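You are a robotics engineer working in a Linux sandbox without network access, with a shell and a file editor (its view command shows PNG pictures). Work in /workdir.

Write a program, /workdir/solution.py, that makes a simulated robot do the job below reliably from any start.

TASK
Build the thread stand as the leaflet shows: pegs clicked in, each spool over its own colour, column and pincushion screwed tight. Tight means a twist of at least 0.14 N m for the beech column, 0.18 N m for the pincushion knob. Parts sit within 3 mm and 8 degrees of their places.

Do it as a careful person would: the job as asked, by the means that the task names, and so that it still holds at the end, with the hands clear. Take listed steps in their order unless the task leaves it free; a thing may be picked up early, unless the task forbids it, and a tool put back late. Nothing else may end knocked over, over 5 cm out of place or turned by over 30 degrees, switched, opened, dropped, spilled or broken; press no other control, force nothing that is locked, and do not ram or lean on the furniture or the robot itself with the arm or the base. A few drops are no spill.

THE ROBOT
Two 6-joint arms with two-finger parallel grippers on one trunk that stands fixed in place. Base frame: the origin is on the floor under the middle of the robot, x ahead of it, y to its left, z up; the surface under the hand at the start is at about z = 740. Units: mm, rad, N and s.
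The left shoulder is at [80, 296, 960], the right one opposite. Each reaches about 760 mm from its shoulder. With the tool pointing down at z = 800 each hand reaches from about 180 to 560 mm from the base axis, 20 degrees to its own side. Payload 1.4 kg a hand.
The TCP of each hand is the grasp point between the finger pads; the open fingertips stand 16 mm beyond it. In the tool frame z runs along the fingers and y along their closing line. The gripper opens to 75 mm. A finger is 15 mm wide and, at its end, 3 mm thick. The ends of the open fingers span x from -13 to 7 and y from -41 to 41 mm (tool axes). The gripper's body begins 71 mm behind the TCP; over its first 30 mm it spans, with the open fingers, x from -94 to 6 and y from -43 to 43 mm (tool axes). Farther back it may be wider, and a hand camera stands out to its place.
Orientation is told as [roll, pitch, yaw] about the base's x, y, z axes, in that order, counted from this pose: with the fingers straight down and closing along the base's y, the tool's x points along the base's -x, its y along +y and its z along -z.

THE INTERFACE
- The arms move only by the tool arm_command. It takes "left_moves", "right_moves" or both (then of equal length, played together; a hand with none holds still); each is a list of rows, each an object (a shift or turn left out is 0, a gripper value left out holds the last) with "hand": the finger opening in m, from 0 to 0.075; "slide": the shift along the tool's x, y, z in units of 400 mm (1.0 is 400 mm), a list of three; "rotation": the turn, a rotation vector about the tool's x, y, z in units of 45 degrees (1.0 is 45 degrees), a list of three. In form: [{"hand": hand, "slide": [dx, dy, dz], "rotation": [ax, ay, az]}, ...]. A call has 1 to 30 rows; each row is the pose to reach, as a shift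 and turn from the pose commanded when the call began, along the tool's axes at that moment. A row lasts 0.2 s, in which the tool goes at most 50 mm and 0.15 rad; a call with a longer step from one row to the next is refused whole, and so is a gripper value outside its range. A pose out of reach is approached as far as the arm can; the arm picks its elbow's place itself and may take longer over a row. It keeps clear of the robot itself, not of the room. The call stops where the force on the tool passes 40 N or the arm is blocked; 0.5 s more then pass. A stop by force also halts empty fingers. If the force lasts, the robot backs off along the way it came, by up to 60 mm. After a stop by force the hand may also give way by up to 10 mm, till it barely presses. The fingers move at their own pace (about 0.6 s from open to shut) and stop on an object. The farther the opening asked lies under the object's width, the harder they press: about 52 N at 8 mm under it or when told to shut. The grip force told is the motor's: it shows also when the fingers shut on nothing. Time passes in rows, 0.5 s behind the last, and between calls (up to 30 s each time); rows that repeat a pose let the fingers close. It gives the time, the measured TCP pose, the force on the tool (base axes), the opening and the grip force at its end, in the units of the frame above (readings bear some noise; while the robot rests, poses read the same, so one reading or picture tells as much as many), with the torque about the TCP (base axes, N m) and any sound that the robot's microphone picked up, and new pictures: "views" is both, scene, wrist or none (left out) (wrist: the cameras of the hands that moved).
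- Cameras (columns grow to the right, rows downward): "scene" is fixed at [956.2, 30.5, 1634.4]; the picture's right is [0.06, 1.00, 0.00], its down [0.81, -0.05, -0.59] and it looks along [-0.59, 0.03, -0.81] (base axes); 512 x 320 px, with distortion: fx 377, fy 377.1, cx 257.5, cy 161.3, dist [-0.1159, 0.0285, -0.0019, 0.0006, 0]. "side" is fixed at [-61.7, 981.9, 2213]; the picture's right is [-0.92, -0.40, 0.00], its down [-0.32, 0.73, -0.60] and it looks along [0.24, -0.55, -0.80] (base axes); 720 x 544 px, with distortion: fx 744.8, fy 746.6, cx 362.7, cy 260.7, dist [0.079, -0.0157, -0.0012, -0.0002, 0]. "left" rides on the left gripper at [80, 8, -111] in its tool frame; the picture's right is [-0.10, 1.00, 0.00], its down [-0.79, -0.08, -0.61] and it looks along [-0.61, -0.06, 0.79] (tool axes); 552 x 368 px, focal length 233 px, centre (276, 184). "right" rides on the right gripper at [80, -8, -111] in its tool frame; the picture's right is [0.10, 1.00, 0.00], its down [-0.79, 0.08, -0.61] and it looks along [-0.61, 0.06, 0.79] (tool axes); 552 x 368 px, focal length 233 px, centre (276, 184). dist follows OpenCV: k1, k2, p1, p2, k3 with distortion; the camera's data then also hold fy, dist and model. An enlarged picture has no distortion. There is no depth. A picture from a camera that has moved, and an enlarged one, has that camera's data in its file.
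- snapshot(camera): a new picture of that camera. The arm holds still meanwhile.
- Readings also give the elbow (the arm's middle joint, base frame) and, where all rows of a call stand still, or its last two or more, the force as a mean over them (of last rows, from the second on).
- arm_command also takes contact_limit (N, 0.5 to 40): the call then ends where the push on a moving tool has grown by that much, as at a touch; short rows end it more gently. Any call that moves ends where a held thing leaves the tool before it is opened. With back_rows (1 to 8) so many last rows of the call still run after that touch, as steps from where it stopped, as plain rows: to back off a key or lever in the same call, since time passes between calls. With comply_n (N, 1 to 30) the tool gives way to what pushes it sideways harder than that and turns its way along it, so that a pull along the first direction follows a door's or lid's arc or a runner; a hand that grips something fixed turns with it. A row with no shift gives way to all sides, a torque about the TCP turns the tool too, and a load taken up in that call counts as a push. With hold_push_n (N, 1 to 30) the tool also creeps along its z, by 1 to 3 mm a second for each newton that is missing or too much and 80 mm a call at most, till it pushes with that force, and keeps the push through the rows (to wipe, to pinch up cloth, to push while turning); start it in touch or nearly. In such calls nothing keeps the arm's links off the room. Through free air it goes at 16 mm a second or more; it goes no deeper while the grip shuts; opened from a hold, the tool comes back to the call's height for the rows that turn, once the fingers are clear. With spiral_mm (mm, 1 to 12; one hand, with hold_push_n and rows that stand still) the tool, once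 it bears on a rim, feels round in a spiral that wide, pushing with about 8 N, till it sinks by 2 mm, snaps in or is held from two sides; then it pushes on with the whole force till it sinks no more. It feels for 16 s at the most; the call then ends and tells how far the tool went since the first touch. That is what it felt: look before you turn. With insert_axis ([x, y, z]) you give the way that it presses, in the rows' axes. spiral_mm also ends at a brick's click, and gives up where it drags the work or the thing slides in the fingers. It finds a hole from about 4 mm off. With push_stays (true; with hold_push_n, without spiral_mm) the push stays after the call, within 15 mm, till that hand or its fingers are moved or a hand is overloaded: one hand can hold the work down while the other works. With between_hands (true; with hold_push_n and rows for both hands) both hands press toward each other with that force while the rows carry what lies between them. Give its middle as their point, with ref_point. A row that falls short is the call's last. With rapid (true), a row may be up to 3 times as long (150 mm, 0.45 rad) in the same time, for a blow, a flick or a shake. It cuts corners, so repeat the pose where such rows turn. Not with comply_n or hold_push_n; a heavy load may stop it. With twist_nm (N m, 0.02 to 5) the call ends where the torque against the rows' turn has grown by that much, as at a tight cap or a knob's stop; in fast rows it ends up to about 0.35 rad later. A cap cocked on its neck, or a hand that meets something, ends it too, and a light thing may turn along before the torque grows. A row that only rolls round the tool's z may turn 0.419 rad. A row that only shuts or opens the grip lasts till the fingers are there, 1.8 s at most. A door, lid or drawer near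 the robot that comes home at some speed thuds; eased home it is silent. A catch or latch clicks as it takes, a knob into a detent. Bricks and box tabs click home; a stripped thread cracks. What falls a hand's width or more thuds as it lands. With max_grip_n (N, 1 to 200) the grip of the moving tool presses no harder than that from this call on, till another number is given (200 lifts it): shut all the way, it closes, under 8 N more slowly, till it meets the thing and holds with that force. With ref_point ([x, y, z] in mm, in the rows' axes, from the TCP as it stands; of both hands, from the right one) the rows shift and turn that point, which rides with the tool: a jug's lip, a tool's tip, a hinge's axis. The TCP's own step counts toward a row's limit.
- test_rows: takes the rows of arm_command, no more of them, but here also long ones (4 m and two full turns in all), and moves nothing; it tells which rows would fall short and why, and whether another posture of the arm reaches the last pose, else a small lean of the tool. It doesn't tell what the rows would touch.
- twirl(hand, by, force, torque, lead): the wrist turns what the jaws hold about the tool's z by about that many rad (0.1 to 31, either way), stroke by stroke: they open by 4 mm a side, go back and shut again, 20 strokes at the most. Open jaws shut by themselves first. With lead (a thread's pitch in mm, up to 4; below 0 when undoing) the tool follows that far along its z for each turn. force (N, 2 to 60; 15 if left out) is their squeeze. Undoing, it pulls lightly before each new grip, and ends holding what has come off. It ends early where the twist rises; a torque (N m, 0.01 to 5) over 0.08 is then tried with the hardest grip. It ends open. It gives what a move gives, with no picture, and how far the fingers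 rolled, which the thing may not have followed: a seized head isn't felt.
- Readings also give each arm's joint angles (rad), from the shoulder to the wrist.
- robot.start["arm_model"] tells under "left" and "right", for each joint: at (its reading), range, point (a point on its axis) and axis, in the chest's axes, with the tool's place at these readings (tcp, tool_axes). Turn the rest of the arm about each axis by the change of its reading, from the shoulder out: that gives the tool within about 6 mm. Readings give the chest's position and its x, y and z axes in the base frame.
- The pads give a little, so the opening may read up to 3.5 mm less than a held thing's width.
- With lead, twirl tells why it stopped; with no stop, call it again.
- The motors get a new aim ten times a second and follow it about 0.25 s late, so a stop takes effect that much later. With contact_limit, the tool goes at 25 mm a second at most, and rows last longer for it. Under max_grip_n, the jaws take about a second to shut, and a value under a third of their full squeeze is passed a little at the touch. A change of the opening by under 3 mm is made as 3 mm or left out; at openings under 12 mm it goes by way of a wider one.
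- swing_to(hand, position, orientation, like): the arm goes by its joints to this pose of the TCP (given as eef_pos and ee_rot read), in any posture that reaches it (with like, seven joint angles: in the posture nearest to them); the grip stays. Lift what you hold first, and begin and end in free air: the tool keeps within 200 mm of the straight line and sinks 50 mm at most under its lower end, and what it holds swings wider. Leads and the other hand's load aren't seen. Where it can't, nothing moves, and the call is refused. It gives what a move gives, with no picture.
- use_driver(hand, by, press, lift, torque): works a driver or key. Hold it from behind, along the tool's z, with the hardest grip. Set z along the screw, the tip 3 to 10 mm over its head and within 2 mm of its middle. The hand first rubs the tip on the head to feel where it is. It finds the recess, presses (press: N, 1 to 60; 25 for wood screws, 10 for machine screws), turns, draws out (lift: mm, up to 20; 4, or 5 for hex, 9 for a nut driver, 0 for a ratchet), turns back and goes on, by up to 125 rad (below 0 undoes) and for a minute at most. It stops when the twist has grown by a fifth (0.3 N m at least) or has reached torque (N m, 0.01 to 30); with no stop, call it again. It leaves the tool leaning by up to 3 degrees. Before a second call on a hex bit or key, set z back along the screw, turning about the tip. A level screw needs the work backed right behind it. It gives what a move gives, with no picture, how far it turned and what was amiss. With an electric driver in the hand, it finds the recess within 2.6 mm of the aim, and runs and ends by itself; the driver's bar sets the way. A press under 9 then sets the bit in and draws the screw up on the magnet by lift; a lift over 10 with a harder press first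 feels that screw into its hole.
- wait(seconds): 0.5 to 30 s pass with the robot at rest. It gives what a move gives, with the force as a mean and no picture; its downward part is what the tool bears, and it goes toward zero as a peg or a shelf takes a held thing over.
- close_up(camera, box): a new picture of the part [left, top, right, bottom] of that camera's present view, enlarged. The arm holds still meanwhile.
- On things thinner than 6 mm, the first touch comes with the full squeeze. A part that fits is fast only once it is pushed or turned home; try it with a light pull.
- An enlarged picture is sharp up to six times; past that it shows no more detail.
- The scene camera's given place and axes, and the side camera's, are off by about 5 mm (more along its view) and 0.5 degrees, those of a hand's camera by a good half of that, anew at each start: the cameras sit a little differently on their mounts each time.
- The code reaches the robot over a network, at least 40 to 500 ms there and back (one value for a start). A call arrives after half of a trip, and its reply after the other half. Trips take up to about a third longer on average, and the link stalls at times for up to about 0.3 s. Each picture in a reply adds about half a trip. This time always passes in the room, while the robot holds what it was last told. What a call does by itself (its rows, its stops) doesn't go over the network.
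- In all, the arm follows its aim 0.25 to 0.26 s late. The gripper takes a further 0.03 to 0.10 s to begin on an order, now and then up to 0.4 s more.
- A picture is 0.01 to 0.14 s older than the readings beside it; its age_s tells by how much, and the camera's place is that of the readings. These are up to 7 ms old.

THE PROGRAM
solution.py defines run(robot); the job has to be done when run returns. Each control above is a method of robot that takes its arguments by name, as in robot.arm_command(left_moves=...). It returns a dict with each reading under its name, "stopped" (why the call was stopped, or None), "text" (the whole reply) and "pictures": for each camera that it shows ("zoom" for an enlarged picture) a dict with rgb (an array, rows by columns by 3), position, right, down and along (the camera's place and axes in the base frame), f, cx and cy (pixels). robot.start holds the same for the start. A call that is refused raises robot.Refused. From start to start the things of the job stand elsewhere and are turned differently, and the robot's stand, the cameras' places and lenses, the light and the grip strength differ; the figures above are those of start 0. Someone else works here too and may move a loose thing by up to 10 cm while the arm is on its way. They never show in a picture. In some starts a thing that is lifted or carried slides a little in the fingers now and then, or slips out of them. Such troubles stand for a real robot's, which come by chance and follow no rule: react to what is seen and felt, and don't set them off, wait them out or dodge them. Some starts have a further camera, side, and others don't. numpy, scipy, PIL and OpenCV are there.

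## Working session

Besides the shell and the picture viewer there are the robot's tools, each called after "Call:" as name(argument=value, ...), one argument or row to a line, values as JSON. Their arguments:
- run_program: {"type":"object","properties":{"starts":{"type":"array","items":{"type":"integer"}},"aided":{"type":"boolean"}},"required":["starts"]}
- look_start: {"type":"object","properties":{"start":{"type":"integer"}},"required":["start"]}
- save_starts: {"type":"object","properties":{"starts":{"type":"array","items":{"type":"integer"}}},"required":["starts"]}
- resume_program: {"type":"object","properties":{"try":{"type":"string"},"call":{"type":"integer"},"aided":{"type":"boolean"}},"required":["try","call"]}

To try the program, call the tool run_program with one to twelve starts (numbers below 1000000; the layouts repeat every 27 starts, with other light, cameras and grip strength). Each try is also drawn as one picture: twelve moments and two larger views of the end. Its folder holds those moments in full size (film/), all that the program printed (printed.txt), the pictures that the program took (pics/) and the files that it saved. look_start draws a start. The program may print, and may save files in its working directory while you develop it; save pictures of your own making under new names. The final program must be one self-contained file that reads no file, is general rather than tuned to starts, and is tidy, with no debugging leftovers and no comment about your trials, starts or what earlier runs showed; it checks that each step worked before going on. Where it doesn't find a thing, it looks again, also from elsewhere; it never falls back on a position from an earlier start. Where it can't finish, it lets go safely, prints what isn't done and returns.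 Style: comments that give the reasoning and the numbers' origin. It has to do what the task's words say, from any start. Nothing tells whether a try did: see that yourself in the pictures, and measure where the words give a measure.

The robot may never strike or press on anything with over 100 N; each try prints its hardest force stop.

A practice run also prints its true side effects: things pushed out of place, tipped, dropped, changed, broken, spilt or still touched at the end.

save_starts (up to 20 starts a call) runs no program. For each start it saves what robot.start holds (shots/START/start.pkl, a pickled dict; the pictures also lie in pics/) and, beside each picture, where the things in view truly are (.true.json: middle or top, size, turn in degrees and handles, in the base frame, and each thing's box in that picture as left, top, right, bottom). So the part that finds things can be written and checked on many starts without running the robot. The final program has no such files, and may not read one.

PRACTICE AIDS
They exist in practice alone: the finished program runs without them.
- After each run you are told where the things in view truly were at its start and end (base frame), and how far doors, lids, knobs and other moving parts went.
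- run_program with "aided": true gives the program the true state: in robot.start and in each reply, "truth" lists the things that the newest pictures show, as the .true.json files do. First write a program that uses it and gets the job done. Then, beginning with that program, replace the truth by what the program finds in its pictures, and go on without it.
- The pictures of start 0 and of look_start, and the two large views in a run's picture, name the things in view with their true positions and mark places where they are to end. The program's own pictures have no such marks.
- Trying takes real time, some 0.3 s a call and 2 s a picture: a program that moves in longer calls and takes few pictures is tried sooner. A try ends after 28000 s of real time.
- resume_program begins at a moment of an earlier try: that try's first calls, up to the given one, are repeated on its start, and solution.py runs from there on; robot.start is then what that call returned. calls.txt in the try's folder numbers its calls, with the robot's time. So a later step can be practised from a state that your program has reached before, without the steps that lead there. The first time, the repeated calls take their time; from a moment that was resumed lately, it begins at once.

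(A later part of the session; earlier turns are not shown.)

```bash
cd /workdir && cat src/p6*.py src/p7*.py
```

```text
# ---------------------------------------------------------------------------------------- finding things

def disc_hues(bench, view, pose):
    """The colours round the five sockets of a base at this pose; None where one is hidden."""
    eye, solids = carry(inv(pose), view.eye[None])[0], bench.solids(bench.base)
    rings = np.c_[circle(18.5, 24), np.zeros(24)] + SOCKETS[:, None]
    return [view.hue(carry(pose, ring[~blocked(ring, eye, BASE.shape.solids)]), solids) for ring in rings]


def find_base(bench, arm):
    """Searches the base round where it was. It looks alike from five sides, but for its colours."""
    base, last = bench.base, bench.base.place
    floor, bench.floor = bench.floor, max(bench.floor, bench.top + 15)       # the stand may be anywhere
    for aside, yaw in ((0, 0), (0, 0.8), (200, 0), (-200, 0), (0, -0.8)):
        base.pose = shift(last + aside * Y - base.place) @ base.pose
        bench.face(arm, base.place, 400, yaw, 0.3)
        view = bench.look(arm, base, 150)
        sighting = bench.sight_base(view, 150, span(np.pi / 5, 0.16), depth=14)
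        seen(view, "find", base, sighting)  #dev
        hues = disc_hues(bench, view, sighting.pose)
        shown = [index for index, hue in enumerate(hues) if hue is not None]
        if not bench.credible(view, BASE, sighting) or len(shown) < (2 if bench.discs else 5):
            continue
        if bench.discs is None:
            distances = norm(np.array(hues)[:, None] - np.array(list(HUES.values())), axis=2)
            bench.discs = [list(HUES)[index] for index in linear_sum_assignment(distances ** 2)[1]]
        fifths = np.argmin([sum(norm(hues[index] - HUES[bench.discs[index - fifths]]) for index in shown)
                            for fifths in range(5)])
        sighting.pose = sighting.pose @ about(Z, fifths * 2 * np.pi / 5)
        if bench.learn(view, base, sighting):
            bench.floor = floor
            return
    base.pose = shift(last - base.place) @ base.pose
    raise Setback("the base can't be found")


def calibrate(bench, arm):
    """Shows an arm's camera the base from four very different postures, which brings out the arm's errors."""
    find_base(bench, arm)
    for distance, yaw, lean in ((290, -1.1, 0), (290, 1.1, 0), (300, 0, 0.55)):
        bench.face(arm, bench.base.place, distance, yaw, lean)
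        if not bench.spot_base(arm, 30):
            find_base(bench, arm)
    hues = disc_hues(bench, bench.look(arm, bench.base, 0), bench.base.pose)
    # Yellow is left out: how much blue it shows depends on the exposure.
    casts = [hue - HUES[name] for hue, name in zip(hues, bench.discs) if hue is not None and name != "yellow"]
    arm.cast = arm.cast + np.median(casts or [(0, 0)], axis=0)


def overview(bench, arm, x, y, yaw=0.0):
    """A picture of the table 150 mm round a place."""
    target = np.array([x, y, TRAY])
    bench.face(arm, target, 360, yaw, 0.25)
    view = View.take(arm, np.c_[circle(150, 8), np.zeros(8)] + target)
    seen(view, "survey")  #dev
    return view


def overviews(bench, arm, yaw=0.0):
    """Overlapping pictures of all that an arm can reach on its half of the table."""
    for x, y in ((320, 90), (320, 310), (380, 500), (570, 470), (590, 270), (590, 70)):
        try:
            yield overview(bench, arm, x, y * arm.sign, yaw)
        except Setback as setback:
            print(setback)


def candidates(bench, views, kinds, tilts):
    """What may be loose parts of these kinds in the views, the likeliest first."""
    found, solids = [], bench.solids()
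    for view in views:
        view.refresh()
        for kind in kinds:
            for sighting in sweep(view, kind, kind.attitudes(tilts), solids, kind.count + 2):
                hue = view.band_hue(kind, sighting.pose, solids) if kind.band else None
                if sighting.quality > 0.3 and (kind is SPOOL or reddish(hue)):
                    found.append((sighting.quality, Thing(kind, sighting.pose, colour_of(kind, hue))))
    return [thing for _, thing in sorted(found, key=lambda one: -one[0])]


def colour_of(kind, hue):
    return min(HUES, key=lambda name: norm(hue - HUES[name])) if kind is SPOOL and hue is not None else None


def welcome(bench, thing):
    """Whether a part that has been sighted is one of those still missing, in a place that is free."""
    alike = [other for other in bench.things if other.kind is thing.kind and other.colour == thing.colour]
    missing = len(alike) < (bool(thing.colour) if thing.kind is SPOOL else thing.kind.count)
    axis = carry(thing.pose, np.outer((0.2, 0.5, 0.8), thing.kind.shape.top * Z))
    return missing and gap(axis, bench.solids()) > min(0.7 * thing.kind.shape.radius, 0.4 * thing.kind.width)


def survey(bench):
    """Calibrates both arms and notes all parts that stand upright. Each is looked at closely before it is taken."""
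    views = []
    for arm in bench.arms[::-1]:
        calibrate(bench, arm)
        views.extend(overviews(bench, arm))
    for thing in candidates(bench, views, PARTS, [0.0]):
        thing.pose = shift(thing.place) @ about(Z, yaw_of(thing.pose))
        if welcome(bench, thing):
            bench.things.append(thing)
            note("found", thing, thing.place, truth_of(bench, thing))  #dev
    for kind in PARTS:
        while sum(thing.kind is kind for thing in bench.things) < kind.count and gather(bench, views, kind, None):
            pass
    bench.leaflet = bench.base.place[0] + 190    # it stands a hand's width or more behind the base
    bench.floor = TRAY + 30                      # above the trays' rims and whatever else may lie about
    bench.surveyed = True


def confirm(bench, thing):
    """Takes a close look at a likely part, in whatever way it may stand, lean or lie."""
    kind, arm = thing.kind, bench.nearest_arm(thing.place)
    for yaw, lean in ((0.0, 0.1), (0.9, 0.4)):
        middle = thing.middle
        bench.face(arm, middle, 220 + kind.shape.top / 2, yaw, lean)
        view = View.take(arm, middle + (max(kind.shape.radius, kind.shape.top / 2) + 16) * grid(*[(-1, 1)] * 3))
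        starts = shift([*middle[:2], TRAY - 1]) @ kind.attitudes([0.0, 0.4, 0.8, np.pi / 2])
        sighting = search(view, kind.shape, [thing.pose, *starts], grid(span(12, 1.5), span(12, 1.5), [0]),
                          spread((10, 10, 6), 0.2), bench.solids(), tries=8)
        seen(view, "confirm", thing, sighting)  #dev
        if sighting.support > bench.CREDIBLE + 0.05 and bench.credible(view, kind, sighting):
            thing.colour = colour_of(kind, view.band_hue(kind, sighting.pose, bench.solids()) if kind.band else None)
            return bench.learn(view, thing, sighting)
    return False


def gather(bench, views, kind, colour):
    """Takes a close look at what may be a missing part in the views. Tells whether the wanted one is found."""
    tried = []
    for thing in candidates(bench, views, [kind], [0.0, np.pi / 2] + [0.6] * (kind is BOBBIN)):
        if len(tried) < 3 and welcome(bench, thing) and all(norm(thing.middle - place) > 15 for place in tried):
            tried.append(thing.middle)
            if confirm(bench, thing) and welcome(bench, thing):
                bench.things.append(thing)
                note("hunted", thing, thing.place, np.degrees(tilt_of(thing.pose)), truth_of(bench, thing))  #dev
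                if thing.colour == colour:
                    return True
    return False


def hunt(bench, kind, colour, near=None):
    """Searches for a missing part: round a place if one is given, then everywhere, then from other sides."""
    def rounds():
        if near is not None:
            for yaw in (0.0, 1.0):
                yield [overview(bench, bench.nearest_arm(near), *near[:2], yaw)]
        for yaw in (0.0, 0.9):
            for arm in sorted(bench.arms, key=lambda arm: arm is not bench.working):
                yield list(overviews(bench, arm, yaw))

    if not any(gather(bench, views, kind, colour) for views in rounds()):
        raise Setback(f"no {Thing(kind, None, colour)} can be found")


# ---------------------------------------------------------------------------------------- choosing grips

YAWS = np.radians(np.arange(0, 360, 10))
LEANS = np.radians(np.arange(-70, 71, 10))
PICK_PLAY, RELEASE_PLAY = 16.0, 10.0      # the fingers open this much wider than the part


class Seat:
    """Where a part is to go: a place on the base, or on the part of another seat."""

    def __init__(self, kind, under, place, colour=None):
        self.kind, self.under, self.own, self.colour = kind, under, shift(place), colour
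        self.part, self.done = None, False       # a part that is on it may still have to be pressed or screwed

    def __str__(self):
        return str(Thing(self.kind, None, self.colour))

    @property
    def host(self):
        return self.under.part if isinstance(self.under, Seat) else self.under

    @property
    def pose(self):
        return self.host.pose @ self.own

    def takes(self, thing):
        return thing.kind is self.kind and thing.colour == self.colour and not thing.mounted


class Hold:
    """A way to hold a thing: with which arm, how the thing then sits in the tool's axes, and at what cost."""

    def __init__(self, cost, thing, arm, lean, grasp):
        self.cost, self.thing, self.arm, self.lean, self.grasp = cost, thing, arm, lean, grasp


def pad(lean):
    """The point of the pads that goes onto a part's axis, set so that a leaning axis stays between them."""
    return np.array([4 * np.sin(lean) - 0.7, 0.0, 11.0])


def grips(kind, lean, yaws=YAWS):
    """The tool's poses round a part, in the part's axes."""
    return shift(kind.hold * Z) @ hand_turn(yaws, lean) @ shift(-pad(lean))


def flip(kind):
    return shift(kind.shape.top * Z) @ about(X, np.pi)


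def lean_cost(lean):
    """A leaning hand needs more room, sees less and aims worse."""
    return (lean / 0.5) ** 2


def rate(bench, arm, tools, opening, solids, watch):
    """The cost of working at each of these poses; infinite where the arm can't or the hand doesn't fit.

    Costs of up to about 4 each are laid on little room, on a blocked view of the points to watch, on
    joints near their limits, and on coming near the leaflet.
    """
    cost = np.full(len(tools), np.inf)
    margin = arm.margin(tools)
    able = margin > 0
    if able.any():
        tools, q = tools[able], arm.joints(tools[able])
        room = bench.clearance(tools, hand_points(opening), solids)
        hidden = np.array([blocked(watch, eye, solids).mean() for eye in (tools @ arm.lens)[:, :3, 3]])
        cost[able] = (np.where(room > 2, 4 * np.maximum(1 - room / 14, 0) ** 2, np.inf) + 2 * hidden
                      + 2 * np.maximum(1 - margin[able] / 0.3, 0) ** 2 + 0.1 * q[:, ROLL] ** 2
                      + bench.overhang(tools) / 30)
    return cost


def rate_picks(bench, arm, thing, lean):
    """The grips on a loose thing at one lean, as the tool's poses in the thing's axes, and their costs."""
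    kind, own = thing.kind, grips(thing.kind, lean)
    if kind.reversible and not thing.upright:
        own = np.concatenate([own, flip(kind) @ own])
    tools, rims = thing.pose @ own, carry(thing.pose, kind.shape.rims())
    cost = rate(bench, arm, tools, kind.width + PICK_PLAY, bench.solids(thing), rims[::4])
    able = np.flatnonzero(np.isfinite(cost))
    if len(able):
        points = hand_points(kind.width + 8)
        fits = gap(carry(own[able], points), kind.shape.solids) > 1.5
        fits &= carry(tools[able], points)[..., 2].min(1) > rims[:, 2].min() - 1
        cost[able[~fits]] = np.inf
    for closing in thing.failed:
        cost += 3 * (tools[:, :3, 1] @ closing) ** 8
    return own, cost


def rate_places(bench, arm, kind, grasp, pose):
    """The tool's poses that set a part, held as grasp says, on a seat at this pose, and their costs."""
    tools = pose @ about(Z, YAWS) @ inv(grasp)
    watch = carry(pose, np.c_[circle(kind.shape.radius + 3, 8), np.full(8, kind.lead + 1)])
    cost = rate(bench, arm, shift(kind.drop * Z) @ tools, kind.width + RELEASE_PLAY, bench.solids(arm.held), watch)
    margin = arm.margin(shift((kind.lead + 10) * Z) @ tools)
    return tools, np.where(margin > 0, cost + 2 * np.maximum(1 - margin / 0.3, 0) ** 2, np.inf)


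def rate_rests(bench, arm, kind, grasp, place):
    """The tool's poses that set a part down at a place, and their costs.

    It may be let go tilted by up to 0.6 of its tipping angle; it then drops onto its foot by itself.
    """
    radius = kind.shape.solids[0, 2]
    tilts = span(0.6 * np.arctan(2 * radius / kind.shape.top) - 0.08, 0.16)
    axis = grasp[1, :3]                                           # the closing line, in the part's axes
    poses = shift(place + np.outer(radius * abs(np.sin(tilts)) + 1, Z))[:, None] @ about(Z, YAWS) @ about(axis, tilts)[:, None]
    tools = (poses @ inv(grasp)).reshape(-1, 4, 4)
    cost = rate(bench, arm, tools, kind.width + RELEASE_PLAY, bench.solids(arm.held), place[None] + 5 * Z)
    return tools, cost + np.repeat(4 * abs(tilts), len(YAWS))


def holds(bench, things):
    """All ways to hold one of these things, the cheapest first."""
    found = [Hold(0.0, thing, thing.host, None, thing.own) for thing in things if thing.host]
    for thing in () if found else things:
        for arm in bench.arms:
            for lean in LEANS:
                own, cost = rate_picks(bench, arm, thing, lean)
                if np.isfinite(cost.min()):
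                    cost += lean_cost(lean) + 0.3 * (arm is not bench.working)
                    found.append(Hold(cost.min(), thing, arm, lean, upended(thing.kind, inv(own[cost.argmin()]))))
    return sorted(found, key=lambda hold: hold.cost)


def upended(kind, grasp):
    """A part that is alike at both ends has its foot at the end that points away from the hand."""
    return grasp @ flip(kind) if kind.reversible and grasp[2, 2] > 0 else grasp


def cheapest(options, rating):
    """The least sum of a hold's cost and of the costs that rating gives for it, and that hold."""
    best = (np.inf, None)
    for hold in options:
        if hold.cost < best[0]:
            best = min(best, (hold.cost + rating(hold)[1].min(), hold), key=lambda one: one[0])
    return best


def transfers(bench, seats, options):
    """For each seat that can be filled: the least cost, the hold for it and the seat; the cheapest first."""
    found = [(*cheapest([hold for hold in options if seat.takes(hold.thing)],
                        lambda hold: rate_places(bench, hold.arm, seat.kind, hold.grasp, seat.pose)), seat)
             for seat in seats]
    return sorted((one for one in found if one[1]), key=lambda one: one[0])


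def best_stroke(bench, part, arms):
    """How to turn a mounted part clockwise: the arm, the lean, and the hand's first and last yaw."""
    kind, best = part.kind, (np.inf, None)
    for arm in arms:
        for lean in sorted(LEANS, key=abs):
            if lean_cost(lean) > best[0]:
                break
            tools = shift(part.place) @ grips(kind, lean)
            able = rate(bench, arm, tools, kind.width + RELEASE_PLAY, bench.solids(part), part.place[None] + 200 * Z) < 5
            # A step from one yaw to the next is no step if the roll joint would have to go right round.
            roll = arm.joints(tools)[:, ROLL]
            steps = able & np.roll(able, 1) & (abs(roll - np.roll(roll, 1)) < 1)
            runs = [np.cumprod(np.roll(steps, -first - 1)[::-1]).sum() for first in range(len(YAWS))]
            first, angle = YAWS[np.argmax(runs)], min(max(runs) * YAWS[1], 3.0)
            spare = (max(runs) * YAWS[1] - angle) / 2
            if angle:
                cost = 4 / angle + lean_cost(lean) + 0.3 * (arm is not bench.working)
                best = min(best, (cost, (arm, lean, first - spare, first - spare - angle)), key=lambda one: one[0])
    if best[1] is None:
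        raise Setback(f"no hand can turn the {part}")
    return best[1]
```

```bash
cd /workdir && cat src/p8*.py src/p9*.py src/dev.py
```

```text
# ---------------------------------------------------------------------------------------- taking and leaving

def shut(arm, kind):
    """Closes the fingers, and tells whether they have a part of this kind between them."""
    arm.relax(0)
    note("   shut", kind.name, arm.opening)  #dev
    return abs(arm.opening + 1.3 - kind.width) < 2.2          # the pads give by 1.3 mm


def over(pose, thing):
    """The tool's pose straight above this one at which the fingertips are clear of a thing."""
    lowest = carry(pose, finger_points(thing.kind.width))[:, 2].min()
    return shift(max(thing.solids()[:, 4].max() + 14 - lowest, 0) * Z) @ pose


def leave(arm, part):
    """Opens the fingers round a part and draws them up."""
    arm.relax(part.kind.width + RELEASE_PLAY)
    if arm.held:
        arm.held = None
        part.attach(None)
    arm.line(over(arm.pose, part))


def miss(bench, thing):
    """A part isn't where it was thought to be: forgets it and searches for it."""
    print(f"The {thing} isn't where it was expected; looking for it.")
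    bench.things.remove(thing)
    hunt(bench, thing.kind, thing.colour, thing.middle)
    raise Setback(f"the {thing} has turned up elsewhere")


def pick(bench, hold):
    """Takes a loose part. It is sighted from just above, and once more between the open fingers."""
    arm, thing, kind = hold.arm, hold.thing, hold.thing.kind
    bench.use(arm)
    for attempt in range(4):
        own, cost = rate_picks(bench, arm, thing, hold.lean)
        cost += bool(attempt) * norm(difference(thing.pose @ own, arm.pose)[:, 3:], axis=1)
        if np.isinf(cost.min()):
            raise Setback(f"the {thing} can't be taken as planned")
        grip = own[cost.argmin()]
        step = difference(over(thing.pose @ grip, thing), arm.pose)
        if attempt and norm(step[:2]) < 6 and norm(step[3:]) < 0.12:
            break
        bench.travel(arm, over(thing.pose @ grip, thing), kind.width + PICK_PLAY)
        if not bench.spot(arm, thing, 20):
            miss(bench, thing)
    arm.line(thing.pose @ grip, 9)
    note("   down", err(arm, thing.pose @ grip))  #dev
    if not bench.spot(arm, thing, 4):
        arm.line(over(arm.pose, thing))
        miss(bench, thing)
    arm.aim(pad(hold.lean), carry(thing.pose @ grip, pad(hold.lean)[None])[0], 2.0, leeway=2.0)
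    note("   aimed", err(arm, thing.pose @ grip))  #dev
    if not shut(arm, kind):
        thing.failed.append(arm.pose[:3, 1])
        arm.relax(kind.width + PICK_PLAY)
        arm.line(over(arm.pose, thing))
        raise Setback(f"the fingers didn't get the {thing}")
    if thing.upright and kind not in (PEG, BOBBIN):           # those two may stand on holders
        bench.vacant.append((thing.place, kind.shape.radius))
    # The fingers draw the part into their middle, and square to them.
    grasp = upended(kind, inv(arm.pose) @ thing.pose)
    grasp = about(np.cross(Y, grasp[:3, 2]), grasp[1, 2]) @ grasp
    grasp[1, 3] = 0
    arm.held, thing.host, thing.own, thing.slots, thing.failed = thing, arm, grasp, None, []
    arm.line(shift(30 * Z) @ arm.pose, 8)


def set_down(bench, arm, place):
    """Stands the held part on a vacant place."""
    part = arm.held
    tools, cost = rate_rests(bench, arm, part.kind, part.own, place)
    if np.isinf(cost.min()):
        raise Setback(f"the {part} can't be set down")
    bench.use(arm)
    bench.travel(arm, shift(30 * Z) @ tools[cost.argmin()])
    arm.line(tools[cost.argmin()], 6, free=False)
    arm.lower(4)
    leave(arm, part)
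    part.pose = shift(place) @ about(Z, yaw_of(part.pose))
    if not bench.spot(arm, part, 25):
        miss(bench, part)


# ---------------------------------------------------------------------------------------- putting parts on

def watch_base(bench, arm, radius=10.0):
    """Measures the base from where the hand is. If it has been moved, finds it, and the step is planned anew."""
    if not bench.spot_base(arm, radius):
        print("The base isn't where it was expected; looking for it.")
        withdraw(bench, arm)
        find_base(bench, arm)
        raise Setback("the base has been found again")


def sight_seat(bench, arm, seat):
    """Where a seat is, as this hand's camera sees it now: by the base, and by the part under it if that shows."""
    watch_base(bench, arm)
    host = seat.host
    sighting = host.mounted and bench.inspect(arm, host, 0)
    if not sighting:
        return seat.pose[:3, 3]
    host.pose = shift(host.place) @ about(Z, yaw_of(sighting.pose))
    return carry(sighting.pose, seat.own[None, :3, 3])[0]


def line_up(bench, arm, seat, offset):
    """Brings the held part, upright, about 7 mm over the mouth of its seat. Returns where the mouth is."""
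    part = arm.held
    for _ in range(6):
        bench.gauge(arm)
        foot = part.own[:3, 3]
        mouth = sight_seat(bench, arm, seat) + seat.kind.lead * Z + arm.pose[:3, :2] @ offset * (1, 1, 0)
        q = arm.solve(foot, mouth)
        aside = 260 * norm((q - arm.q)[[PITCH, YAW]])
        note("   line_up aside %.1f tilt %.1f height %.1f" % (aside, np.degrees(tilt_of(arm.tool(q) @ part.own)), part.place[2] - mouth[2]))  #dev
        if aside > 6 or tilt_of(arm.tool(q) @ part.own) > 0.035 or not 3 < part.place[2] - mouth[2] < 13:
            arm.line(arm.poised(shift(mouth) @ about(Z, yaw_of(part.pose)) @ inv(part.own), 8), 6)
            continue
        arm.aim(foot, mouth, 0.5, height=7, leeway=3.5)
        note("   aimed", 260 * (arm.solve(foot, mouth) - arm.q)[[PITCH, YAW]])  #dev
        if aside < 2.5:
            break
    return mouth


def enter(arm, mouth):
    """Lowers the held part onto a mouth and coaxes it in with 4 N. Tells whether it has sunk in."""
    part = arm.held
    enough = 1.0 if part.kind is PEG else 3.5        # a peg meets its catch after 3 mm; the others slide on
    arm.lower(part.place[2] - mouth[2] + 5)
    note("   lowered", part.place - mouth, arm.force)  #dev
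    if mouth[2] - part.place[2] < 3.5:
        arm.press(4, part.own[:3, 3], wiggle=1.0)
        note("   coaxed", part.place - mouth, arm.force)  #dev
    return mouth[2] - part.place[2] > enough


def click_in(arm, mouth):
    """Presses a peg harder and harder till its catch is heard to snap, or its collar is down."""
    peg, arm.heard = arm.held, ""
    for force in (9, 14, 19, 24, 29, 33):
        arm.press(force, peg.own[:3, 3])
        note("   pressed", force, peg.place - mouth, arm.force, "snap" in arm.heard)  #dev
        if "snap" in arm.heard or "click" in arm.heard:
            return True
        if norm((peg.place - mouth)[:2]) > 6:        # it is on the rim, and swings in the fingers
            break
    return False


def slide_on(arm, seat):
    """Takes a part that has found its pin down along it, to just above its seat."""
    part = arm.held
    goal = shift([*part.place[:2], seat.pose[2, 3] + seat.kind.drop - 1]) @ about(Z, yaw_of(part.pose))
    goal[:2, 3] = (goal[:2, 3] + seat.pose[:2, 3]) / 2
    if part.place[2] > goal[2, 3] + 2:
        arm.line(goal @ inv(part.own), 6, free=False)
    note("   slid", part.place - seat.pose[:3, 3], arm.force)  #dev
    if part.place[2] > goal[2, 3] + 4:
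        arm.press(4, part.own[:3, 3], wiggle=1.0)
        note("   coaxed", part.place - seat.pose[:3, 3], arm.force)  #dev


def put(bench, arm, seat):
    """Puts the held part on its seat and lets go of it."""
    part, kind = arm.held, seat.kind
    bench.use(arm)
    bench.gauge(arm)
    tools, cost = rate_places(bench, arm, kind, part.own, seat.pose)
    if np.isinf(cost.min()):
        raise Setback(f"the {part} can't be put on as it is held")
    bench.travel(arm, arm.poised(shift(kind.lead * Z) @ tools[cost.argmin()], 20))
    # The camera is least sure along its line of sight, so further tries feel along the tool's x first.
    for offset in ((0, 0), (0, 0), (1.5, 0), (-1.5, 0), (0, 1.3), (0, -1.3), (3, 0), (-3, 0)):
        mouth = line_up(bench, arm, seat, offset)
        if enter(arm, mouth):
            watch_base(bench, arm)
            if kind is not PEG or click_in(arm, mouth):
                break
        note("   MISSED", offset)  #dev
        arm.line(arm.poised(shift(mouth) @ about(Z, yaw_of(part.pose)) @ inv(part.own), 8), 6, free=False)
    else:
        raise Setback(f"the {part} doesn't go on")
    if kind is not PEG:
        slide_on(arm, seat)
    yaw = yaw_of(inv(seat.pose) @ part.pose)
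    seat.part, arm.held, part.host, part.own = part, None, seat.host, seat.own @ about(Z, yaw)
    leave(arm, part)


def excess(bench, arm, seat):
    """How far a part stands above its seat. If it shows there from no side, the seat is open again."""
    part = seat.part
    for yaw in (None, 0.8, -0.8):
        if yaw:
            bench.face(arm, part.middle, 230, yaw, 0.4)
        watch_base(bench, arm, 15)
        sighting = bench.inspect(arm, part, 8)
        if sighting:
            part.pose = shift(part.place) @ about(Z, yaw_of(sighting.pose))
            note("   excess %.1f" % (sighting.pose[2, 3] - seat.pose[2, 3]))  #dev
            return sighting.pose[2, 3] - seat.pose[2, 3]
    seat.part = None
    miss(bench, part)


def reach_for(bench, arm, part, lean, yaw):
    """Takes the open fingers down round a mounted part."""
    bench.use(arm)
    bench.travel(arm, over(shift(part.place) @ grips(part.kind, lean, yaw), part), part.kind.width + RELEASE_PLAY)
    for _ in range(2):
        watch_base(bench, arm, 15)
        goal = shift(part.place + part.kind.drop / 2 * Z) @ grips(part.kind, lean, yaw)
        if norm(difference(goal, arm.pose)[:2]) < 4:
            break
        arm.line(over(goal, part))
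    arm.line(goal, 9)


def press_home(bench, seat):
    """Takes a part that has stuck on its way down, and presses it on."""
    part = seat.part
    arm, lean, first, last = best_stroke(bench, part, bench.arms)
    reach_for(bench, arm, part, lean, (first + last) / 2)
    if shut(arm, part.kind):
        arm.press(25 if part.kind is PEG else 8, pad(lean), wiggle=1.0)
    leave(arm, part)


# ---------------------------------------------------------------------------------------- turning

def turning(bench, part, push, piece):
    """Turns a mounted part clockwise, stroke after stroke, pressing it down. Yields the arm after each piece."""
    kind = part.kind
    arm, lean, first, last = best_stroke(bench, part, [arm for arm in bench.arms if not arm.held])
    note("   strokes", arm.side, np.degrees([lean, first, last]))  #dev
    count = max(1, round((first - last) / piece))
    piece = (first - last) / count
    reach_for(bench, arm, part, lean, first)
    while shut(arm, kind):
        axis, start = shift(part.place), arm.pose
        for done in range(count):
            angles = -piece * (done + ease(int(piece / 0.09) + 2))
            arm.bear_along(arm.joints(axis @ about(Z, angles) @ inv(axis) @ start), push, pad(lean))
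            note("   piece", done, err(arm, axis @ about(Z, angles[-1]) @ inv(axis) @ start), state(arm))  #dev
            yield arm, piece
        arm.relax(kind.width + RELEASE_PLAY)
        watch_base(bench, arm, 20)
        yaws = last + (first - last) * ease(int((first - last) / 0.09) + 2)
        arm.glide(arm.joints(shift(part.place + kind.drop / 2 * Z) @ grips(kind, lean, yaws)))
    raise Setback(f"the fingers didn't get the {part}")


def screw(bench, seat):
    """Screws a part down till the twist is well past what counts as tight."""
    part, turned, idle = seat.part, 0.0, []
    for arm, piece in turning(bench, part, 7.0, 0.5):
        turned += piece
        twist = arm.moment[2] - np.median(idle or [0.15])
        if twist > 1.6 * part.kind.twist or turned > 60:
            break
        idle.append(arm.moment[2])
    note("   screwed", turned, twist, "crack" in arm.heard)  #dev
    leave(arm, part)
    if turned > 60:
        raise Setback(f"the {part} doesn't get tight")


def turn_base(bench, column, angle):
    """Turns the base clockwise by its column, which only tightens that further."""
    for arm, piece in turning(bench, column, 0.0, 0.3):
        bench.base.pose, bench.base.slots = bench.base.pose @ about(Z, -piece), None
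        angle -= piece
        if angle < piece / 2:
            break
    leave(arm, column)
    watch_base(bench, arm, 25)


def withdraw(bench, arm):
    """Takes a hand, with what it holds, straight up till it is higher than the stand."""
    if arm.gripping and not arm.held:
        arm.relax(arm.opening + RELEASE_PLAY)
    lowest = carry(arm.pose, bench.bulk(arm, arm.WIDEST))[:, 2].min()
    if lowest < bench.top + 15:
        arm.line(shift((bench.top + 20 - lowest) * Z) @ arm.pose, free=False)


# ---------------------------------------------------------------------------------------- the job

EASY = 5.0          # a transfer that costs more than this is worth turning the base for
PATIENCE = 14       # the steps that may pass without a part being finished


def leaflet(bench):
    """All seats in the leaflet's order. The heights are those of the faces that the parts come to rest on."""
    column = Seat(COLUMN, bench.base, 3.1 * Z)
    pegs = [Seat(PEG, bench.base, socket + 2.6 * Z) for socket in SOCKETS]
    spools = [Seat(SPOOL, peg, 17.2 * Z, colour) for peg, colour in zip(pegs, bench.discs or HUES)]
    shelf = Seat(SHELF, column, 70 * Z)
    bobbins = [Seat(BOBBIN, shelf, pin + 6.9 * Z) for pin in SHELF_PINS]
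    return [column, *pegs, *spools, shelf, *bobbins, Seat(CUSHION, shelf, 22 * Z)]


def helpful_turn(bench, seats, options, present):
    """The least turn of the base that makes a seat easy, or else the one that helps most; None if none helps."""
    pose, best = bench.base.pose, (present - 2, None)
    for angle in np.arange(0.3, 2 * np.pi, 0.3):
        bench.base.pose = pose @ about(Z, -angle)
        found = transfers(bench, seats, options)
        if found and found[0][0] < best[0] - 0.3:
            best = (found[0][0], angle)
        if best[1] and best[0] < EASY - 2:
            break
    bench.base.pose = pose
    return best[1]


def vacancies(bench, thing):
    """The places where a part can stand."""
    radius, solids = thing.kind.shape.radius, bench.solids(thing)
    return [place for place, size in bench.vacant
            if size > radius - 6 and gap(place[None] + 5 * Z, solids) > radius + 10
            and (thing.host or not thing.upright or norm(place - thing.place) > 30)]


def stop_over(bench, seats, options):
    """Stands a part that can't go straight to its seat on the vacant place from which it goes on best."""
    ways = []
    for thing in {hold.thing for hold in options}:
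        for place in vacancies(bench, thing):
            cost, hold = cheapest([hold for hold in options if hold.thing is thing],
                                  lambda hold: rate_rests(bench, hold.arm, thing.kind, hold.grasp, place))
            if hold:
                onward = transfers(bench, seats, holds(bench, [Thing(thing.kind, shift(place), thing.colour)]))
                ways.append((cost + (onward[0][0] if onward else 20), hold, place))
    if not ways:
        raise Setback(f"no way is found to bring the {seats[0]} to its place")
    _, hold, place = min(ways, key=lambda way: way[0])
    note("stop over", hold.thing, hold.arm.side, hold.lean, place)  #dev
    if not hold.arm.held:
        pick(bench, hold)
        bench.gauge(hold.arm)
    set_down(bench, hold.arm, place)


def finish(bench, seat):
    """Makes sure that a part which has been put on is home, and tight if it is screwed."""
    if seat.kind.twist:
        screw(bench, seat)
    if excess(bench, bench.working, seat) > 3.0:
        if seat.kind.twist:
            raise Setback(f"the {seat} is tight but not down")
        press_home(bench, seat)
    else:
        seat.done = True
        print(f"The {seat} is on.")


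def advance(bench, seats):
    """Takes one step towards filling these seats, which are all of one kind."""
    kind = seats[0].kind
    for seat in seats:
        if seat.part:
            return finish(bench, seat)
    things = [thing for thing in bench.things if any(seat.takes(thing) for seat in seats)]
    if not things:
        return hunt(bench, kind, seats[0].colour)
    options = holds(bench, things)
    # A part that has to be held at more than 45 degrees is first stood up; a peg can't stand.
    direct = [hold for hold in options if kind is PEG or hold.grasp[2, 2] < -0.7]
    found = transfers(bench, seats, direct)
    note("PLAN", kind.name, now(), [(round(cost, 1), hold.arm.side, hold.lean and round(np.degrees(hold.lean))) for cost, hold, _ in found])  #dev
    easy = [one for one in found if one[0] < EASY]
    if direct and not easy and kind in (PEG, SPOOL):
        angle = helpful_turn(bench, seats, direct, found[0][0] if found else np.inf)
        if angle:
            note("turn base", angle)  #dev
            return turn_base(bench, next(thing for thing in bench.things if thing.kind is COLUMN), angle)
    if not found:
        return stop_over(bench, seats, options)
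    _, hold, seat = easy[-1] if easy else found[0]        # the hardest first, while it has few neighbours
    if not hold.arm.held:
        pick(bench, hold)
    put(bench, hold.arm, seat)


def recover(bench):
    """After a setback: takes the working hand up into free air, and searches for what it has lost."""
    arm = bench.working
    if arm is None:
        return
    arm.relax()
    lost = arm.held if arm.held and arm.opening < arm.held.kind.width / 2 else None
    if lost:
        lost.attach(None)
        arm.held = None
    withdraw(bench, arm)
    if lost:
        miss(bench, lost)


def persist(bench, step, finished):
    """Repeats a step, with a recovery after each setback, till finished() holds. Tells whether it came to that."""
    shaken = False
    for _ in range(PATIENCE):
        try:
            if shaken:
                shaken = False
                recover(bench)
            step()
        except (Setback, bench.Refused) as setback:
            print(f"Setback: {setback}.")
            note("SETBACK", setback, now())  #dev
            shaken = True
        if finished():
            return True
    return False


def clear_away(bench):
    """Sets down what is still held and takes both hands away from the stand."""
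    for arm in sorted(bench.arms, key=lambda arm: arm is not bench.working):
        withdraw(bench, arm)
        if arm.held:
            places = vacancies(bench, arm.held) or [place for place, _ in bench.vacant]
            set_down(bench, arm, min(places, key=lambda place: rate_rests(bench, arm, arm.held.kind, arm.held.own, place)[1].min()))
        bench.park(arm)
    bench.clear = True


def run(robot):
    robot = spy(robot)  #dev
    bench = Bench(robot)
    watch(bench)  #dev
    ready = persist(bench, lambda: survey(bench), lambda: bench.surveyed)
    seats = leaflet(bench)
    while ready and (left := [seat for seat in seats if not seat.done]):
        stage = [seat for seat in left if seat.kind is left[0].kind]
        ready = persist(bench, lambda: advance(bench, stage), lambda: any(seat.done for seat in stage))
        ready = ready and not enough(bench, seats)  #dev
    persist(bench, lambda: clear_away(bench), lambda: bench.clear)
    left = [str(seat) for seat in seats if not seat.done]
    print("Not done: " + ", ".join(left) + "." if left else "The thread stand is built.")
    note("END", now())  #dev
# ---- dev hooks
import pickle, time
np.set_printoptions(linewidth=200, suppress=True, precision=1)
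DEV = {}
class Spy:
    """logs every call's text (without the readings) to texts.txt"""
    def __init__(s, robot):
        s.r = robot; s.start = robot.start; s.Refused = robot.Refused; s.n = 0; s.t0 = time.time(); s.f = open('texts.txt', 'w'); s.truth = robot.start.get('truth') or []; s.last = robot.start
    def __getattr__(s, name):
        def call(**kw):
            s.n += 1
            r = getattr(s.r, name)(**kw)
            if r.get('truth'): s.truth = r['truth']
            if 'clock' in r: s.last = r
            keep = [l for l in r['text'].split('\n') if not l.startswith(('left_', 'right_', 'chest', 'clock')) and 'allow a turn' not in l and 'of its own' not in l]
            rows = [len(v) for k, v in kw.items() if k.endswith('moves')]
            s.f.write(f"{s.n} {time.time()-s.t0:.1f} {name} {rows} t={r.get('clock')} {r.get('stopped')} | {' | '.join(keep)}\n"); s.f.flush()
            for l in keep:
                if 'heard' in l or 'stopped' in l: note('      !!', s.n, l[:200])
            return r
        return call
_note = open('notes.txt', 'w')
def note(*a): print(*a, file=_note, flush=True)
def spy(robot):
    DEV['robot'] = Spy(robot); DEV['log'] = open('views.pkl', 'wb'); DEV['n'] = 0
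    pickle.dump(dict(robot.start), DEV['log'])
    return DEV['robot']
def watch(bench): DEV['bench'] = bench
def now(): return 'call %d t=%.0f real %.0f' % (DEV['robot'].n, DEV['robot'].last['clock'], time.time() - DEV['robot'].t0)
STOP_AFTER = None
def enough(bench, seats): return STOP_AFTER is not None and sum(s.done for s in seats) >= STOP_AFTER
NAMES = dict(base='base', column='column', peg='peg', spool='cotton', shelf='shelf', bobbin='pink', pincushion='cushion')
def truth_of(bench, thing):
    T = [t for t in DEV['robot'].truth if NAMES[thing.kind.name] in t['name']]
    if not T: return ''
    t = min(T, key=lambda t: norm(np.array(t['centre']) - thing.middle - DEV.get('frame', 0)))
    if thing.kind is BASE: DEV['frame'] = np.array(t['centre']) - thing.place * (1, 1, 0) - 760 * Z
    return 'T(%d %d %d y%d t%d)' % (*t['centre'], t['yaw'], t['tilt'])
def seen(view, tag, thing=None, sighting=None):
    b = DEV['bench']; DEV['n'] += 1
    pickle.dump(dict(n=DEV['n'], call=DEV['robot'].n, tag=tag, side=view.arm.side, jpg=cv2.imencode('.jpg', np.ascontiguousarray(view.rgb), [1, 96])[1], focal=view.focal, centre=view.centre, q=view.q, opening=view.arm.opening,
                     errors=view.arm.errors.copy(), cast=view.arm.cast, kind=thing and thing.kind.name, before=thing and thing.pose, pose=sighting and sighting.pose, support=sighting and sighting.support,
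                     things=[(t.kind.name, t.colour, t.pose, t.mounted, t is thing) for t in b.things], truth=DEV['robot'].truth), DEV['log']); DEV['log'].flush()
    if thing:
        d = difference(sighting.pose, thing.pose); R = view.tool[:3, :3] if tag == 'held' else np.eye(3)
        note('     #%d' % DEV['n'], tag, thing, 'sup %.2f cov %.2f' % (sighting.support, sighting.coverage), d[:3] @ R, np.degrees(d[3:] @ R), truth_of(b, thing))
def err(arm, pose):
    e = difference(arm.tool(), pose); return f'{e[:3]} {np.degrees(e[3:])}'
def state(arm): return f'z {arm.tool()[2,3]:.1f} F {arm.force} Mz {arm.moment[2]:.2f} w {arm.opening} lag {((arm.command-arm.q)*1e3).round().astype(int) if arm.command is not None else None}'
```

```bash
cd /workdir; cat g1.py g4.py vw.py; cat mock.py; cat build.py ed.py
```

```text
from vw import *
# replay the gauge on logged held views
for run in sys.argv[2:]:
    b,L=read(run); own=None; out=[]; t0=time.time(); n=0
    for k,l in L.items():
        if l['tag'] in('spot','confirm'): 
            if out: print(' '.join(out[:14]))
            own=None; out=[]
        if l['tag']!='held' or l['kind'] not in sys.argv[1] or len(out)>14: continue
        v,t=restore(b,l); a=v.arm; t.host=a; a.held=t
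        if own is None: own=first=inv(v.tool)@l['before']; out.append(f'{run[4:]}#{k} {l["kind"]}:')
        t.own=own; b.look=lambda *x:v; n+=1
        try: b.gauge(a)
        except Setback: out.append('LOST'); continue
        T=min([x for x in l['truth'] if l['kind'][:3] in x['name'] or l['kind']=='spool' and 'cotton' in x['name']],key=lambda x:norm(np.array(x['centre'])-t.middle))
        ch=abs(t.own-own).max()>.02; own=t.own; d=difference(own,first)
        out.append(('[%.1f %.1f %.1f %.1f]'%(*d[:3],np.degrees(d[4])) if ch else '')+'%.0f/%d'%(np.degrees(tilt_of(t.pose)),T['tilt']))
    print(' '.join(out[:14]),'  %.2f s each'%((time.time()-t0)/n))
from vw import *
ims=[]
for run,first,ks in (('019_start12',346,(346,347,349,352)),('019_start20',126,(126,))):
    b,L=read(run); v,t=restore(b,L[first]); a=v.arm; own=inv(v.tool)@L[first]['before']
    for k in ks:
        if L[k]['tag']!='held': print(k,L[k]['tag']); continue
        v,t=restore(b,L[k]); t.host=a; a.held=t; t.own=own; b.look=lambda *x:v; b.gauge(a); own=t.own; P=t.pose
        s=v.reduced(P[:3,3],4.5).fit(PEG.shape,P,spread(.01,1e-4),None,(3,)); print(k,L[k]['tag'],s.support,s.coverage)
        im=cv2.resize(np.clip(255*(v.rgb[...,::-1]/255.)**0.5,0,255).astype(np.uint8),None,fx=2.2,fy=2.2,interpolation=cv2.INTER_CUBIC)
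        pts,_=v.outline(PEG.shape,P,2); pts=carry(P,pts)
        for w in v.project(pts[v.shows(pts)]): cv2.circle(im,tuple(np.round((w+.5)*2.2-.5).astype(int)),1,(0,255,0),-1)
        ims.append(im[40:,450:760])
tile('v/m.png',5,ims)
"""vw.py RUN n n ... : draws logged views with the fitted model (green) and the expected one (red)"""
import sys,pickle
from off import *
KINDS={k.name:k for k in (BASE,*PARTS)}
def read(run):
    f=open(f'runs/{run}/views.pkl','rb'); start=pickle.load(f); L={}
    while True:
        try: l=pickle.load(f)
        except Exception: break
        L[l['n']]=l
    r=Rb(); r.start=start; return Bench(r),L
def restore(b,l):
    """the view and the bench's things as they were; returns view, thing"""
    a=b.arms[l['side']=='right']; a.q,a.opening,a.cast=l['q'],l['opening'],l['cast']; b.calibration.state[a.slots]=l['errors']
    b.things=[]; it=None
    for name,colour,pose,mounted,this in l['things']:
        t=Thing(KINDS[name],pose,colour)
        if name=='base': b.base=t
        if mounted: t.attach(b.base)
        b.things.append(t)
        if this: it=t
    return View(a,cv2.imdecode(l['jpg'],1),l['focal'],l['centre']),it
def picture(b,l,marks=True):
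    v,t=restore(b,l); im=v.rgb[...,::-1].copy()
    if l['kind'] and marks:
        sh=KINDS[l['kind']].shape
        if l['tag']!='find': draw(v,sh,l['before'],im,(0,0,255))
        draw(v,sh,l['pose'],im)
    cv2.putText(im,'%d %s %s %s'%(l['n'],l['tag'],l['kind'],l['support'] and round(l['support'],2)),(4,16),0,.55,(0,255,255),1)
    return im
if __name__=='__main__':
    ims=[]; marks='-r' not in sys.argv
    for a in sys.argv[1:]:
        if 'start' in a: b,L=read(a)
        elif a[0]!='-': ims.append(picture(b,L[int(a)],marks))
    tile('v/m.png',min(3,len(ims)) if len(ims)!=4 else 2,ims); print(ims[0].shape)
import sys,pickle,time,os
os.environ['OMP_NUM_THREADS']=os.environ['OPENBLAS_NUM_THREADS']='1'
import lib
from lib import *
from tr import truth
np.set_printoptions(linewidth=200,suppress=True,precision=1)
V='-v' in sys.argv
class Robot:
    class Refused(Exception): pass
    def __init__(s,n):
        s.start=pickle.load(open(f'shots/{n}/start.pkl','rb')); s.t=0; s.n=0; s.w={'left':75,'right':75}; s.mz=.15; s.text=''; s.worst=99
    def bind(s,b):
        s.b=b; s.arms={a.side:a for a in b.arms}; s.q={a.side:a.reading.copy() for a in b.arms}; s.c={k:v.copy() for k,v in s.q.items()}
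    def reply(s):
        r=dict(stopped=None,text=s.text,clock=s.t); s.n+=1
        for k,a in s.arms.items():
            q=s.q[k]; P=a.mount@chain(q)
            r[k+'_joint angles']=[-a.sign*q[0],q[1],0,q[2],q[3],a.sign*q[4]+np.pi/2,a.sign*q[5]]
            r[k+'_eef_pos']=P[:3,3]; r[k+'_ee_rot']=Rotation.from_matrix((P@DOWN)[:3,:3]).as_euler('xyz'); r[k+'_width']=s.w[k]; r[k+'_force']=[0,0,0]; r[k+'_moment']=[0,0,s.mz]
        return r
    def swing_to(s,hand,**kw): s.c[hand]=s.q[hand].copy(); s.t+=1; return s.reply()
    def arm_command(s,**kw):
        k='left' if 'left_moves' in kw else 'right'; rows=kw[k+'_moves']; P0=chain(s.c[k]); a=s.arms[k]
        assert 1<=len(rows)<=30
        last=np.zeros(6)
        for r in rows:
            st=np.r_[np.array(r['slide'])*400,np.array(r['rotation'])*np.pi/4]
            d=difference(displaced(np.eye(4),st),displaced(np.eye(4),last)); last=st
            assert norm(d[:3])<50 and norm(d[3:])<.15,d
            c=s.c[k]=unchain(P0@displaced(np.eye(4),st)); s.q[k]=np.clip(s.q[k],c-Arm.LAG*.95,c+Arm.LAG*.95)
            if 'hand' in r: s.w[k]=r['hand']*1000
        s.t+=.2*len(rows)+.9
        return s.reply()
def go(n):
    r=Robot(n); B=Bench(r); r.bind(B); log=[]
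    def survey(b):
        T=truth(n); cols=list(HUES); b.discs=list(HUES)
        for t in T:
            if 'base' in t['name']: b.base.pose=shift([*t['centre'][:2],BASE.foot])@about(Z,np.radians(t['yaw']-90)); continue
            kind=[k for s,k in (('column',COLUMN),('peg',PEG),('shelf',SHELF),('cotton',SPOOL),('pink',BOBBIN)) if s in t['name']][0]
            if t['tilt']>5: pose=shift([*t['centre'][:2],t['foot_top_z'][0]])@about(Z,np.radians(t['yaw']))@kind.attitudes([np.radians(min(t['tilt'],180-t['tilt']))])[0]
            else: pose=shift([*t['centre'][:2],t['foot_top_z'][0]])@about(Z,np.radians(t['yaw']+90))
            b.things.append(Thing(kind,pose,cols.pop() if kind is SPOOL else None))
        S=np.mean([t.place for t in b.things if t.kind is SPOOL],0)
        b.things.append(Thing(CUSHION,max((shift([S[0]+x,S[1]+y,744]) for x in (-60,0,60) for y in (-90,-40,0)),key=lambda P:min(gap(P[None,:3,3]+5*Z,b.solids()),40))))
        b.leaflet=b.base.place[0]+190; b.floor=TRAY+30; b.surveyed=True
        log.append('n%d'%len(b.things))
    lib.survey=survey; lib.Bench=lambda robot:B
    B.spot=lambda *a:True; B.spot_base=lambda *a:True; B.gauge=lambda arm:None
    B.inspect=lambda arm,part,high:Sighting(part.pose,None,1,1)
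    def shut(arm,kind): arm.relax(0); r.w[arm.side]=arm.opening=kind.width-1.3; r.k=getattr(r,'k',0)+1; r.mz=.6 if r.k%11==0 else .15; return True
    lib.shut=shut; lib.click_in=lambda arm,mouth:True
    def nohunt(*a): raise Setback('hunt')
    lib.hunt=nohunt
    def wrap(name,fmt):
        f=ORIG[name]
        def g(*a):
            out=f(*a); log.append(fmt(out,*a)); return out
        setattr(lib,name,g)
    wrap('pick',lambda o,b,h:'%s%s%d'%(h.thing.kind.name[:2],h.arm.side[0].upper(),round(np.degrees(h.lean))))
    wrap('turn_base',lambda o,b,c,a:'TURN%d'%np.degrees(a)); wrap('set_down',lambda o,*a:'REST')
    wrap('best_stroke',lambda o,*a:'[%s%d:%d]'%(o[0].side[0].upper(),round(np.degrees(o[1])),np.degrees(o[2]-o[3])))
    f=ORIG['rate_places']
    def put(b,arm,seat):
        log.append('(%.1f)'%f(b,arm,seat.kind,arm.held.own,seat.pose)[1].min()); ORIG['put'](b,arm,seat)
    lib.put=put
    lib.print=lambda s:log.append('<'+s+'>') if V or ' is on' not in s else None
    t0=time.time(); lib.run(r)
    print(n,'t=%d calls %d cpu %d'%(r.t,r.n,time.time()-t0),' '.join(log),flush=True)
ORIG=dict(vars(lib))
for n in sys.argv[1:]:
    if n!='-v': go(int(n))
import sys,glob
src=''.join(open(f).read() for f in sorted(glob.glob('/workdir/src/p[0-9]*.py')))
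clean=''.join(l for l in src.splitlines(True) if not l.rstrip().endswith('#dev'))
open('/workdir/lib.py','w').write(clean)
if len(sys.argv)==1: src=clean
for n in sys.argv[1:]: src+='\n\n'+open(f'/workdir/src/{n}.py').read()
open('/workdir/solution.py','w').write(src)
compile(src,'solution.py','exec')
def sub(f,a,b):
    import glob
    f=glob.glob(f'/workdir/src/{f}*.py')[0]; s=open(f).read(); assert s.count(a)==1,(f,a,s.count(a)); open(f,'w').write(s.replace(a,b))
def between(f,a,b,new):
    import glob
    f=glob.glob(f'/workdir/src/{f}*.py')[0]; s=open(f).read(); i=s.index(a); j=s.index(b,i+1) if b else len(s); open(f,'w').write(s[:i]+new+s[j:])
```

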